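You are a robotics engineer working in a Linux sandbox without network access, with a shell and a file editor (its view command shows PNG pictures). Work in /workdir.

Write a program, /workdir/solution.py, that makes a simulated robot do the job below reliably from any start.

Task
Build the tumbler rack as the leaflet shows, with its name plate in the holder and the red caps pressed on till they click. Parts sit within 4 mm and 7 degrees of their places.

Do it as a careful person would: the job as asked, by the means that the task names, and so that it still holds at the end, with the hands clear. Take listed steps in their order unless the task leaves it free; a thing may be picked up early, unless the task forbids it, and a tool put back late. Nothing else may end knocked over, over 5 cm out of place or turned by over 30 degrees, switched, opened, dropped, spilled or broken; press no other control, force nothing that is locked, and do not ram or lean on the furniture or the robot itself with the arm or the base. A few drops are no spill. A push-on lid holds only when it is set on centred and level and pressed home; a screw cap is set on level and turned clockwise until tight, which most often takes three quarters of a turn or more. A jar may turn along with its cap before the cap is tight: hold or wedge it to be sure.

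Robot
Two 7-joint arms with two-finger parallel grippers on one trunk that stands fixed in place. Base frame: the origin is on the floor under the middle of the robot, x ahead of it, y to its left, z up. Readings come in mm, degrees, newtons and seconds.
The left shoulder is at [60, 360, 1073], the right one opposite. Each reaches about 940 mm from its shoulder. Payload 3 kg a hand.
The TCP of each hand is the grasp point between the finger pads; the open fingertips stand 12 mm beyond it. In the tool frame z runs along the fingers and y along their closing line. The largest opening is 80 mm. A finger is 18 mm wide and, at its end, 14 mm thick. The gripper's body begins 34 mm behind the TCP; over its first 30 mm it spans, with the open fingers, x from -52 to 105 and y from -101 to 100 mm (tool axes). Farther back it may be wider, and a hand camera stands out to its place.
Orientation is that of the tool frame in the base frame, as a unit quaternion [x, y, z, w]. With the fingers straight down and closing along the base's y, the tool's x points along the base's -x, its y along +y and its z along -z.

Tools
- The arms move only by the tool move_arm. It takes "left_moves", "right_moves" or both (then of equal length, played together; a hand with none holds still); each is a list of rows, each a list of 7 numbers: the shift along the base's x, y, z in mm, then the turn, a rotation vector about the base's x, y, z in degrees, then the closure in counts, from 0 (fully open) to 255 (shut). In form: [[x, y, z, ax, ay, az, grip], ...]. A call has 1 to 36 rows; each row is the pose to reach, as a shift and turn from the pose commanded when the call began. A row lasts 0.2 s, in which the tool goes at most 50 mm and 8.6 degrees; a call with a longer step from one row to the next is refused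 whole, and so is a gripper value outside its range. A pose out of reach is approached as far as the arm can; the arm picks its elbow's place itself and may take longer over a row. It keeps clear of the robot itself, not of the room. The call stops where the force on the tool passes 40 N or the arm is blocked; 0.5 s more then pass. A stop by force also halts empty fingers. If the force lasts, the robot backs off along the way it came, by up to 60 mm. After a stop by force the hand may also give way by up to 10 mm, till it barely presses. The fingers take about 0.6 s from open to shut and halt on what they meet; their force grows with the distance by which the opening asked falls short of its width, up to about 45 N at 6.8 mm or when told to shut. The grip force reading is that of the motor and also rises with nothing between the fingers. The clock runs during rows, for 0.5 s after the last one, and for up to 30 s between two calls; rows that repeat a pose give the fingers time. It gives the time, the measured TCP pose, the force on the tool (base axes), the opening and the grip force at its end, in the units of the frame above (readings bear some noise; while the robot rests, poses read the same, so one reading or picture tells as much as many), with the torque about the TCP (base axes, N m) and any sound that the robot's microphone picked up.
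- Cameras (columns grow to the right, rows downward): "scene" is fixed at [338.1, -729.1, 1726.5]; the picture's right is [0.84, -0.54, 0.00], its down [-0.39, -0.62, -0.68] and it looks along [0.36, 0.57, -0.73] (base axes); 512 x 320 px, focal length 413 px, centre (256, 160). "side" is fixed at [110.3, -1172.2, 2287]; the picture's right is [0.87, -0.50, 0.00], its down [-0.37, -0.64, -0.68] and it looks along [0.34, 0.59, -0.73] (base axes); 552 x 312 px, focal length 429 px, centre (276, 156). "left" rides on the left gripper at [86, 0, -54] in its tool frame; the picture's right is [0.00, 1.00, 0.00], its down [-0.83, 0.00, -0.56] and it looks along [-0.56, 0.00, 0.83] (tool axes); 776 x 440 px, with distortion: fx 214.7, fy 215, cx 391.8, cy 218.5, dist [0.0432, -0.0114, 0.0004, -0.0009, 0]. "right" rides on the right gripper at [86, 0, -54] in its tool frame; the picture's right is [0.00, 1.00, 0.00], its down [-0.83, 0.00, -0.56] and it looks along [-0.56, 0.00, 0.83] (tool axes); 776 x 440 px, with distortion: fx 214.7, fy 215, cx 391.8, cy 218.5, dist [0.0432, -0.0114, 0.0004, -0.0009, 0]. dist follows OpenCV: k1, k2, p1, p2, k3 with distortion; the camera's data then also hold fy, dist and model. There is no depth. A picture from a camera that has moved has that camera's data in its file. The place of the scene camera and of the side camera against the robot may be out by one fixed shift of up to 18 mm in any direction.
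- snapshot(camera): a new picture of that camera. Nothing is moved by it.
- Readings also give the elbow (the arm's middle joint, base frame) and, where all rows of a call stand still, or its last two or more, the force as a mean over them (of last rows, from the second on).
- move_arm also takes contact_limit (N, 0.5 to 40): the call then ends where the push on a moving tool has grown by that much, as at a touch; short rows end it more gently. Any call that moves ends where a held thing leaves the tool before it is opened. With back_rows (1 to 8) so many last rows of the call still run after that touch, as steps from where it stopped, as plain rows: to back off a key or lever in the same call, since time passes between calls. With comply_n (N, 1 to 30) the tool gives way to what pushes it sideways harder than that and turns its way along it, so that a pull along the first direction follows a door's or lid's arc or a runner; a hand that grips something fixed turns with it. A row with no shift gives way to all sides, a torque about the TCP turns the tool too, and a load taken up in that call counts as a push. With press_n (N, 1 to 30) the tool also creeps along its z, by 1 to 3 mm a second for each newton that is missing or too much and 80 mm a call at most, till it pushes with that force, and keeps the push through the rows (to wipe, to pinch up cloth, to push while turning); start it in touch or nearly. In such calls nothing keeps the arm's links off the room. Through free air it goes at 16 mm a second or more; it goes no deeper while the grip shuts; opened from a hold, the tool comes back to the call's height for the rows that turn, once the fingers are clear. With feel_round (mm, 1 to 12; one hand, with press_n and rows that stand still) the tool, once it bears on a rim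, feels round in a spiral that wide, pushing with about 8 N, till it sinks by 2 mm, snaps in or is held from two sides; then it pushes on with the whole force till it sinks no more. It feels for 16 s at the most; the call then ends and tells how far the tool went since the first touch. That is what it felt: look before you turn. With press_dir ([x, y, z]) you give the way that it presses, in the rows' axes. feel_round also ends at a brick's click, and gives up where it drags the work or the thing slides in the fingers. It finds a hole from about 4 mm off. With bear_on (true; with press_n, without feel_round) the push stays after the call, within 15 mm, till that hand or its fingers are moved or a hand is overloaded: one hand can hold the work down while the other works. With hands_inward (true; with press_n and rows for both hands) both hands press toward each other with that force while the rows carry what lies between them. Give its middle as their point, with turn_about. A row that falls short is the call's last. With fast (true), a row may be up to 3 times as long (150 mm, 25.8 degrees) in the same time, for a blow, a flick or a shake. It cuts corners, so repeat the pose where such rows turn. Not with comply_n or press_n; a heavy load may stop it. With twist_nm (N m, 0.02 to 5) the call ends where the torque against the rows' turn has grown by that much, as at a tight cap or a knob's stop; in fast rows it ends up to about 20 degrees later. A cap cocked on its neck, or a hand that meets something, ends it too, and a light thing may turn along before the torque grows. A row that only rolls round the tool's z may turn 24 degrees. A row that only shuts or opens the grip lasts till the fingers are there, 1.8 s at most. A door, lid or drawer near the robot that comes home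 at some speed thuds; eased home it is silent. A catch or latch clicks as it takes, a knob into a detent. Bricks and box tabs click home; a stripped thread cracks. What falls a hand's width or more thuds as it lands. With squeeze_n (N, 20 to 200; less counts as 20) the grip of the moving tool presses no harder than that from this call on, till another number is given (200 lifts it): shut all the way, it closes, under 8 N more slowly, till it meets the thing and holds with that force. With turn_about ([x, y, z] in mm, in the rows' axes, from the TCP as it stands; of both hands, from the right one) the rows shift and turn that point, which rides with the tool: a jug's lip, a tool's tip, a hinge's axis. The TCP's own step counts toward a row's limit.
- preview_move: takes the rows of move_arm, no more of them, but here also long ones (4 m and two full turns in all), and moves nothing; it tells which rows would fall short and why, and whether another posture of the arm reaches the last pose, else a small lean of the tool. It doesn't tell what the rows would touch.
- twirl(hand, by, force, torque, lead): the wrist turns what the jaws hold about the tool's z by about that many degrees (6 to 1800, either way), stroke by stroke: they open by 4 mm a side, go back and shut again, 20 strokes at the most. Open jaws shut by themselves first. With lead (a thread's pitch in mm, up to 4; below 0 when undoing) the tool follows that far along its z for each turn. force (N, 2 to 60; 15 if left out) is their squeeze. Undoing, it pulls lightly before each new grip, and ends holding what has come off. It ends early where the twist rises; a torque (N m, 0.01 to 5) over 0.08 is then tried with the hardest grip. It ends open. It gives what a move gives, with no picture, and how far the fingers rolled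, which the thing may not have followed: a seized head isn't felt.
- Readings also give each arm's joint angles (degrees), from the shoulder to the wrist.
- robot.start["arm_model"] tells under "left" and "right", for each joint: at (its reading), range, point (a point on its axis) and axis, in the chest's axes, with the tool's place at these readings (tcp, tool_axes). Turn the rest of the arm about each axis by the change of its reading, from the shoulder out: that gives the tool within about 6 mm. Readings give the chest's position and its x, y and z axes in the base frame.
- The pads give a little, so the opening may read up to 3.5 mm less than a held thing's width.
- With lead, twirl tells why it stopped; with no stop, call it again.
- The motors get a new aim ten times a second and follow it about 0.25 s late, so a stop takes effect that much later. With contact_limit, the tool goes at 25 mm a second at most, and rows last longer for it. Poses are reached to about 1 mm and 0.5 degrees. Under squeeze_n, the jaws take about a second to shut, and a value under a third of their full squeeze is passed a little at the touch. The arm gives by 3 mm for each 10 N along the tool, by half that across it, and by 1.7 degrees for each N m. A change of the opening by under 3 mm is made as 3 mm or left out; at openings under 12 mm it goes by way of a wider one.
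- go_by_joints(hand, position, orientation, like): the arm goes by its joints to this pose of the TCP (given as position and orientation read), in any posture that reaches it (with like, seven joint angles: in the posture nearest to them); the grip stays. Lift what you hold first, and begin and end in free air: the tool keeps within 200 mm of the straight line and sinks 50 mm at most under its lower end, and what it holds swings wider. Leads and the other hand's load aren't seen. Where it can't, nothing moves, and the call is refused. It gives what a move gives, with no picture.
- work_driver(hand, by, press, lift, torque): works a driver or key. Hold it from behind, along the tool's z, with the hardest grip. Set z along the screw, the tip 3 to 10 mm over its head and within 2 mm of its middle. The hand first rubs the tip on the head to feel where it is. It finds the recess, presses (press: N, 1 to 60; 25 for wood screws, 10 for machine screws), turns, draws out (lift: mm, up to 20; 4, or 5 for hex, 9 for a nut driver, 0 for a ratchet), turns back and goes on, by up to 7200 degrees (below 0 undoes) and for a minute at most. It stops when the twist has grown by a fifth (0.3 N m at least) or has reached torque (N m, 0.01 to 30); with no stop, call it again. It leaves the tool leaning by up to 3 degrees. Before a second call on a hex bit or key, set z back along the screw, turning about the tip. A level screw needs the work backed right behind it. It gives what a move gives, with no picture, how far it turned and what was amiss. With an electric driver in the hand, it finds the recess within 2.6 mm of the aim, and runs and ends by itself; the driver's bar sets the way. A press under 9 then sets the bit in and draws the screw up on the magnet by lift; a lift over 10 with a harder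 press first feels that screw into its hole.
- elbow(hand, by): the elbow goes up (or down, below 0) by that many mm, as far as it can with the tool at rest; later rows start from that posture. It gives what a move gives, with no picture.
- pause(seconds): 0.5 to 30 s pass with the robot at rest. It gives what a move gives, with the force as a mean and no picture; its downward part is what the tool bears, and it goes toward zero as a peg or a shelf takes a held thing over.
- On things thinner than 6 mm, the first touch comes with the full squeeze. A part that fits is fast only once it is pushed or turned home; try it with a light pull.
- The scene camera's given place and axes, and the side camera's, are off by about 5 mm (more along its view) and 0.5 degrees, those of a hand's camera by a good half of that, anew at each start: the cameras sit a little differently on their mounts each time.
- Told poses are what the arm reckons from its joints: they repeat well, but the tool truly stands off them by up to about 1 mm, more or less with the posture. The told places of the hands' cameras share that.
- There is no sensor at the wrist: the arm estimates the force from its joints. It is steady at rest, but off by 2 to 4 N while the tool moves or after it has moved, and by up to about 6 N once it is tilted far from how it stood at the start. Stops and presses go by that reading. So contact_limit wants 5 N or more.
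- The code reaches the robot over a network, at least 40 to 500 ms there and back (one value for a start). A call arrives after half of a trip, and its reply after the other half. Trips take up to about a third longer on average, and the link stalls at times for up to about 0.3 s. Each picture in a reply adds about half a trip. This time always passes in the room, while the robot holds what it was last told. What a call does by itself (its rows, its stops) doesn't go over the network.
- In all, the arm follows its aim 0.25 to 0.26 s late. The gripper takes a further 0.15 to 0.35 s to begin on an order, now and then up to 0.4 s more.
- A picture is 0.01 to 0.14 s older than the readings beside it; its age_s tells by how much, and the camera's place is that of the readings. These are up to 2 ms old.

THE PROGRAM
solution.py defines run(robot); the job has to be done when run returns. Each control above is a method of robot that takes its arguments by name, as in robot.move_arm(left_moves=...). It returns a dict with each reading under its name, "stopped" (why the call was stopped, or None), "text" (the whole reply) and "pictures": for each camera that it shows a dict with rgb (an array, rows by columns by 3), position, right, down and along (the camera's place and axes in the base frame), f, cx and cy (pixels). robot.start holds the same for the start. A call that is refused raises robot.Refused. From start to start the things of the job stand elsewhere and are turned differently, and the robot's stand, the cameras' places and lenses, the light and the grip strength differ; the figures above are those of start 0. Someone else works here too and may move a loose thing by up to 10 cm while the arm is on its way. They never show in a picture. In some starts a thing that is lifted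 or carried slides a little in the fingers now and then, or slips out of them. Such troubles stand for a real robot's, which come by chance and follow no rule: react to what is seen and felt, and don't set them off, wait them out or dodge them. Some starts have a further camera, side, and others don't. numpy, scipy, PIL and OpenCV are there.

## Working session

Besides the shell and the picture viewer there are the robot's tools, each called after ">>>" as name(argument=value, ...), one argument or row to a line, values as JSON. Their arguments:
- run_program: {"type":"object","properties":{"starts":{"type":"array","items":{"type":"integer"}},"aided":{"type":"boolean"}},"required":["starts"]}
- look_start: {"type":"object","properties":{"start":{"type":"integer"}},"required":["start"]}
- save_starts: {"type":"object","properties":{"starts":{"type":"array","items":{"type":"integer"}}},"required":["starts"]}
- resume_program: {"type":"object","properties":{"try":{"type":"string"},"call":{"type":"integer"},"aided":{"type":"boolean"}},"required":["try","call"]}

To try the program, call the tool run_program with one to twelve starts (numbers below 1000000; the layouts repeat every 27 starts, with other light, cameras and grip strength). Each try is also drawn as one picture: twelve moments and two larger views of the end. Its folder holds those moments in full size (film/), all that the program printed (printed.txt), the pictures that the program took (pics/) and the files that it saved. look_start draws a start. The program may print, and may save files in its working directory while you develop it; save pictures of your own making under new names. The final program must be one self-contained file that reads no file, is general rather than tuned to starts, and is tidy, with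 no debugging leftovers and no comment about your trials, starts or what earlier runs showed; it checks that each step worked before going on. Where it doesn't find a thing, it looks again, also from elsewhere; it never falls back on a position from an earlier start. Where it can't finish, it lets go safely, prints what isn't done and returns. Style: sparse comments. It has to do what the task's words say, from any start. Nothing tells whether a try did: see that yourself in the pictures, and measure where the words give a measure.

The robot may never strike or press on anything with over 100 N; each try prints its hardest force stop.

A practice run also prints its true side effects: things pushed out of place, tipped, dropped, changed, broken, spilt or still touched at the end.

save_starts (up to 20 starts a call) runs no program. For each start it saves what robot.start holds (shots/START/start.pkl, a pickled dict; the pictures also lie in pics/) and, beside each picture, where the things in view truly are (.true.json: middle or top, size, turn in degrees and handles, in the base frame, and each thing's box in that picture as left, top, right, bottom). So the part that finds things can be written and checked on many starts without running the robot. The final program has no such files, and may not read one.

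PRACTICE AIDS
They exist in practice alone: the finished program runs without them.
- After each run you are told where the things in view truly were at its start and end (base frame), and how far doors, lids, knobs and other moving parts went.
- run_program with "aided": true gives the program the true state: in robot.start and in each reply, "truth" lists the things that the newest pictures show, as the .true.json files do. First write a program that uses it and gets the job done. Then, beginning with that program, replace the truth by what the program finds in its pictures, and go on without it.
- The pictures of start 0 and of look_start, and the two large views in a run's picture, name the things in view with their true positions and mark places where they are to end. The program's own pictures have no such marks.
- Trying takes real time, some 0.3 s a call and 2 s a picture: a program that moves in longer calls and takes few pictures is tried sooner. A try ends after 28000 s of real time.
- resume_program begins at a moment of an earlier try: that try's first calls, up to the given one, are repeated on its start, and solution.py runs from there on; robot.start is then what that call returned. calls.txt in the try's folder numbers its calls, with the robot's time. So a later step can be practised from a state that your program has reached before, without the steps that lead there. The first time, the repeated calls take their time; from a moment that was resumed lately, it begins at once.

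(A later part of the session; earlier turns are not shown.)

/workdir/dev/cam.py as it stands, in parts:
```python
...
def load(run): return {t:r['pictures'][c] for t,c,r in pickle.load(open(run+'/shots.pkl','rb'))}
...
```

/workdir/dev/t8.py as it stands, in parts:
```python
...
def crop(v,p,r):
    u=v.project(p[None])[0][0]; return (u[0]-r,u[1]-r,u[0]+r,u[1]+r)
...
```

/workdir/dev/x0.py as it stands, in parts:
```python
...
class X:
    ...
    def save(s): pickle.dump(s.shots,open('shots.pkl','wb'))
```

View /tmp/caps044_0.png

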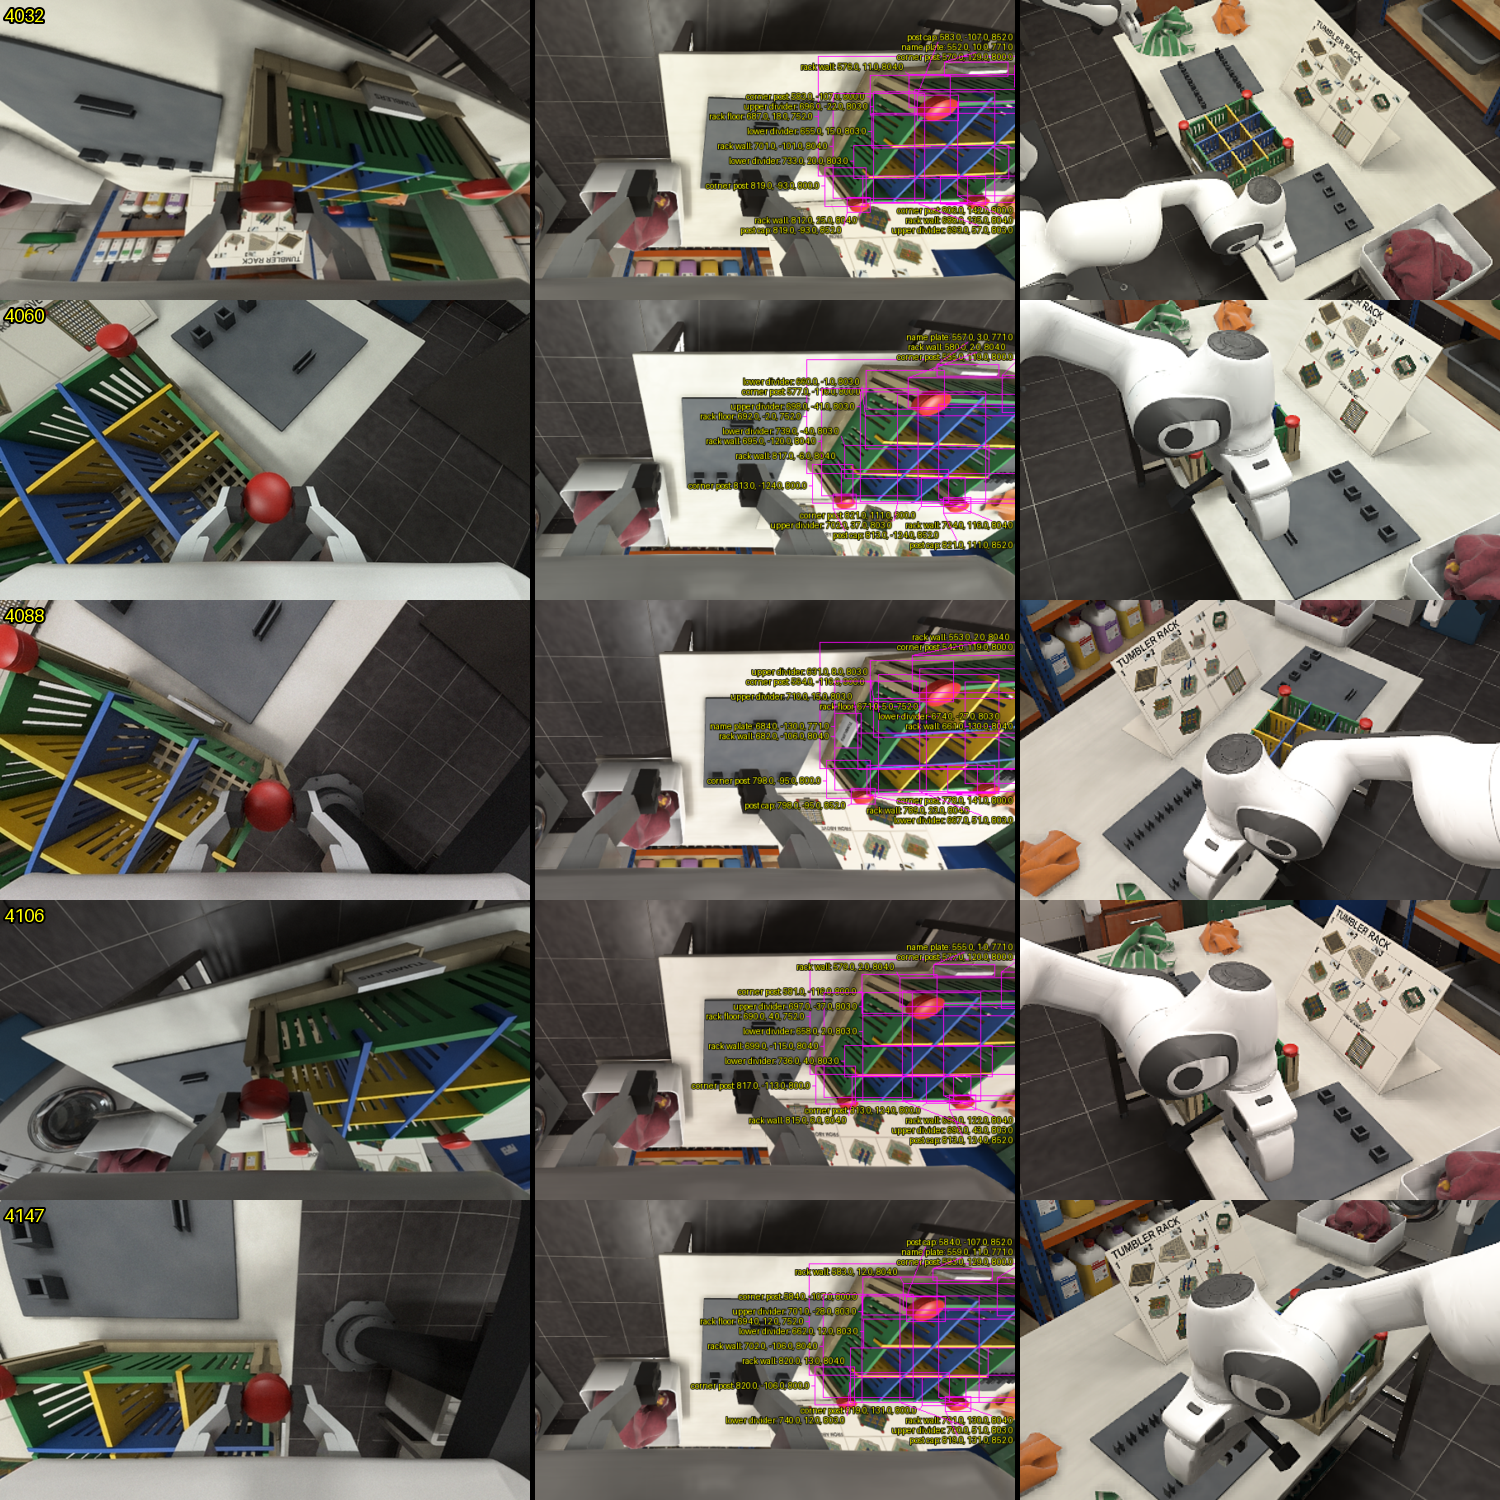

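View /tmp/caps044_1.png

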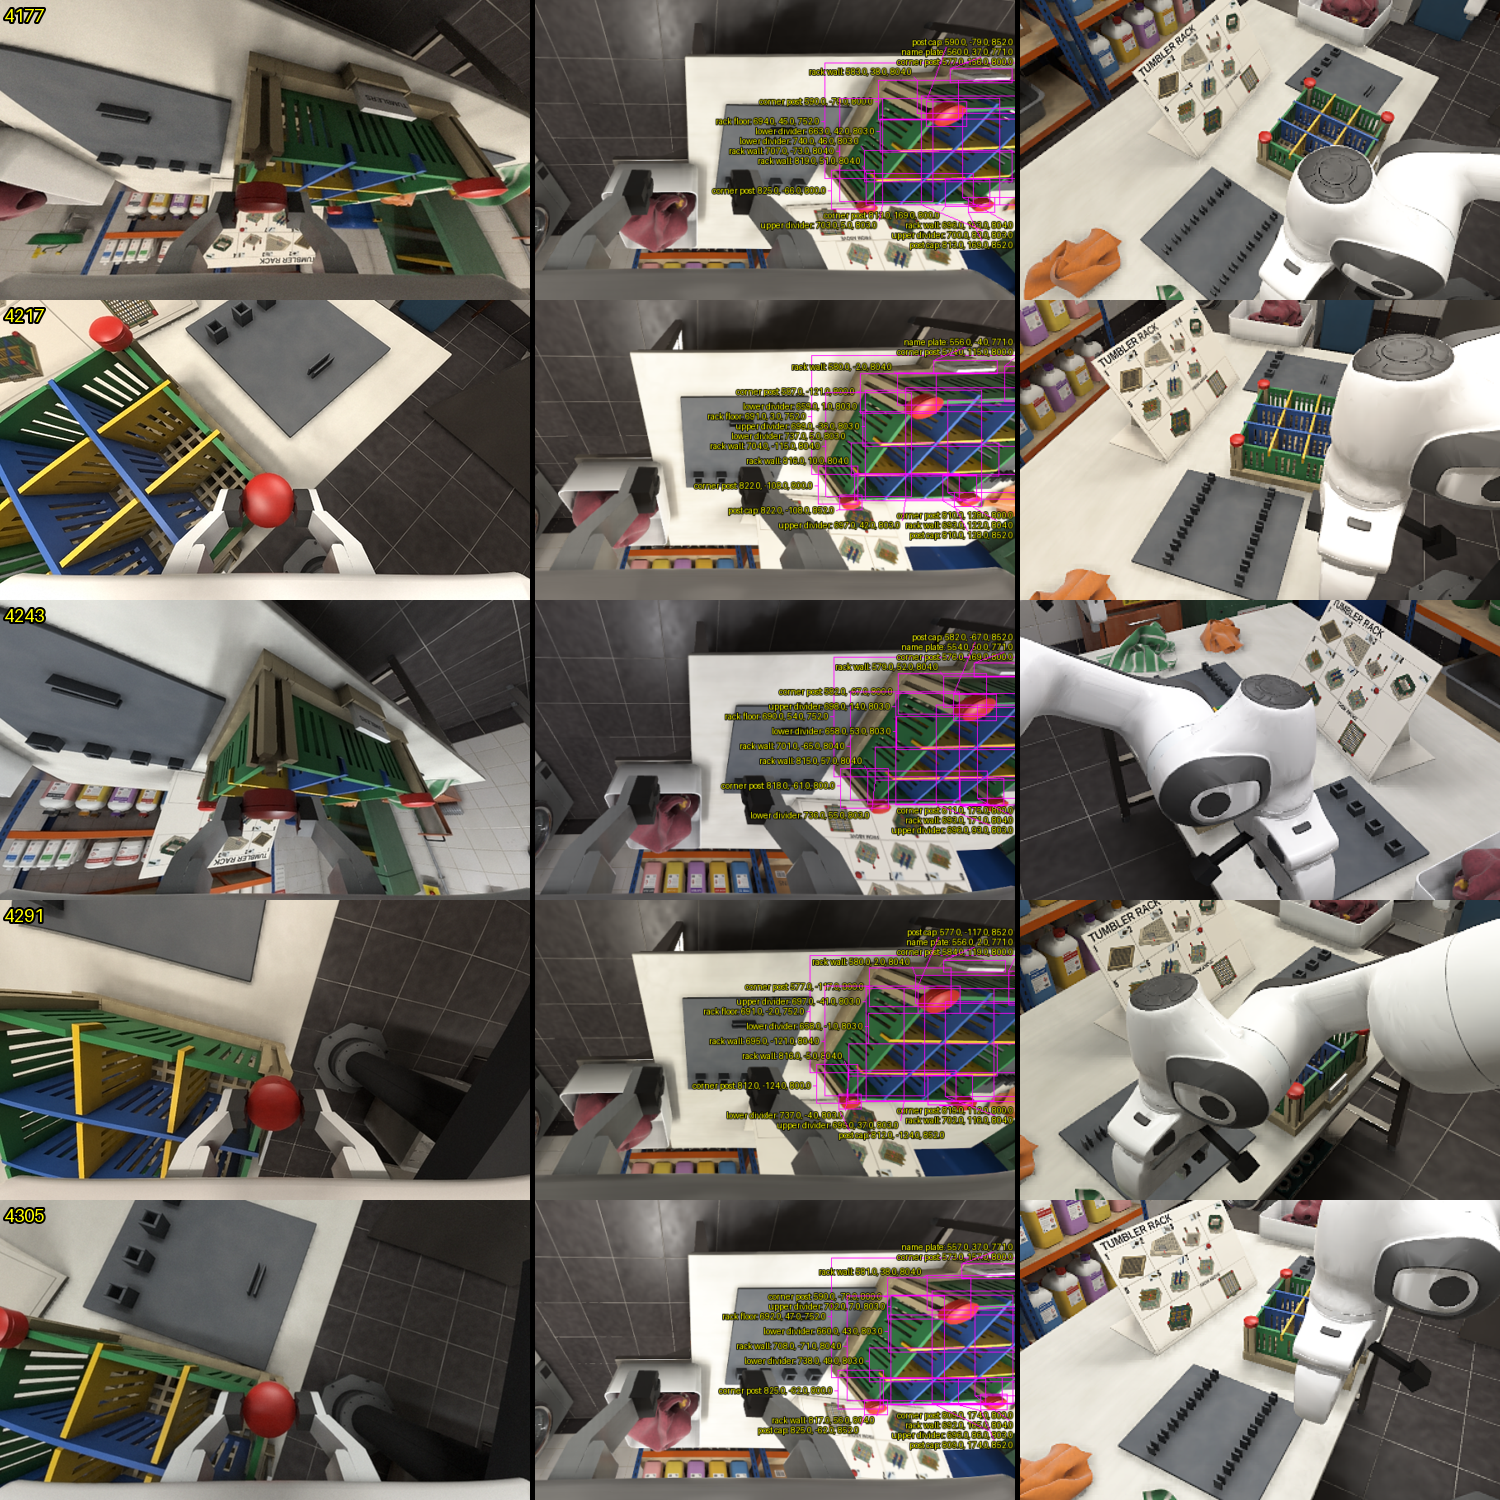

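```bash
cd /workdir && python3 - <<'E'
import glob,os,json
import numpy as np
from PIL import Image, ImageDraw
W=Image.new('RGB',(1600,3*230))
for r,(s,pt) in enumerate(((4060,(585,119,852)),(4217,(574,115,852)),(4305,(573,157,852)))):
    d=f'runs/044_start{s}'
    fs=sorted(glob.glob(d+'/pics/*.png'),key=lambda f:int(os.path.basename(f).split('_')[0]))[-14:]
    out=[]
    for f in fs:
        p=json.load(open(f[:-4]+'.json')); v=np.array(pt)-p['position']; z=v@p['along']
        if z<20: continue
        u,w=p['cx']+p['f']*(v@p['right'])/z,p['cy']+p['f']*(v@p['down'])/z
        if 0<u<776 and 0<w<400:
            c=Image.open(f).convert('RGB').crop((u-60,w-60,u+60,w+60)).resize((230,230),Image.LANCZOS)
            ImageDraw.Draw(c).text((4,4),f'{s} {os.path.basename(f)}',fill=(255,255,0),stroke_width=1,stroke_fill=(0,0,0)); out.append(c)
    for k,c in enumerate(out[-3:]): W.paste(c,(k*235,r*230))
    for k,n in enumerate(('10','11')):
        W.paste(Image.open(glob.glob(d+f'/film/{n}_*')[0]).convert('RGB').crop((120,90,520,320)),(760+k*410,r*230))
W.save('/tmp/caps044_2.png')
E
grep -n -i "DEV\|debug\|truth\|start [0-9]" solution.py; head -24 solution.py
```

```text
"""Builds the tumbler rack: name plate, posts, walls, lower and upper dividers, caps.

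Lengths are in mm and angles in degrees; poses are 4x4 matrices in the base frame.
"""
import collections
import contextlib
import copy
import functools
import heapq
import itertools
import re

import cv2
import numpy as np
from scipy import ndimage
from scipy.optimize import least_squares
from scipy.spatial.transform import Rotation

X, Y, Z = np.eye(3)
TABLE = 740.0
HANDS = ("right", "left")
OTHER = {"left": "right", "right": "left"}
SIDE = {"left": 1, "right": -1}
```

View /tmp/caps044_2.png

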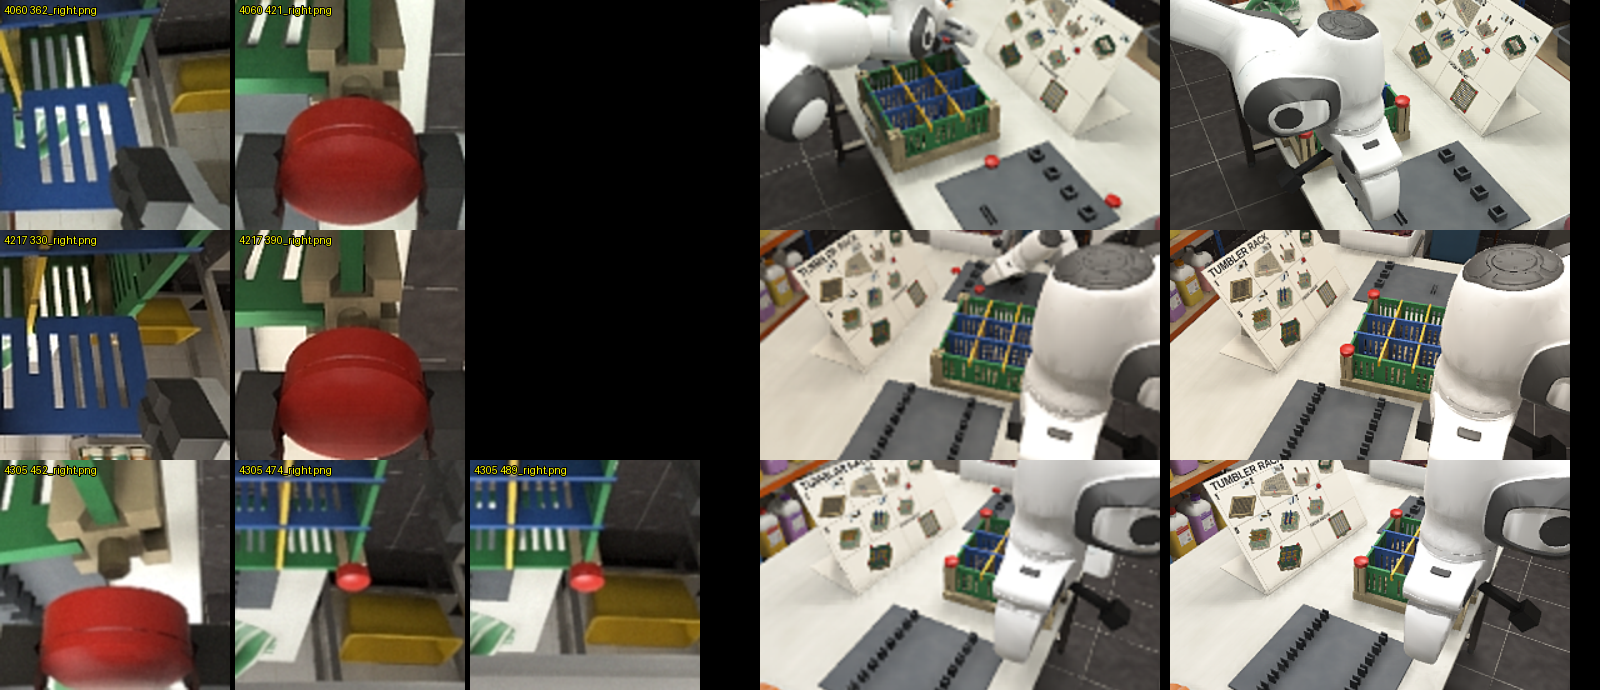

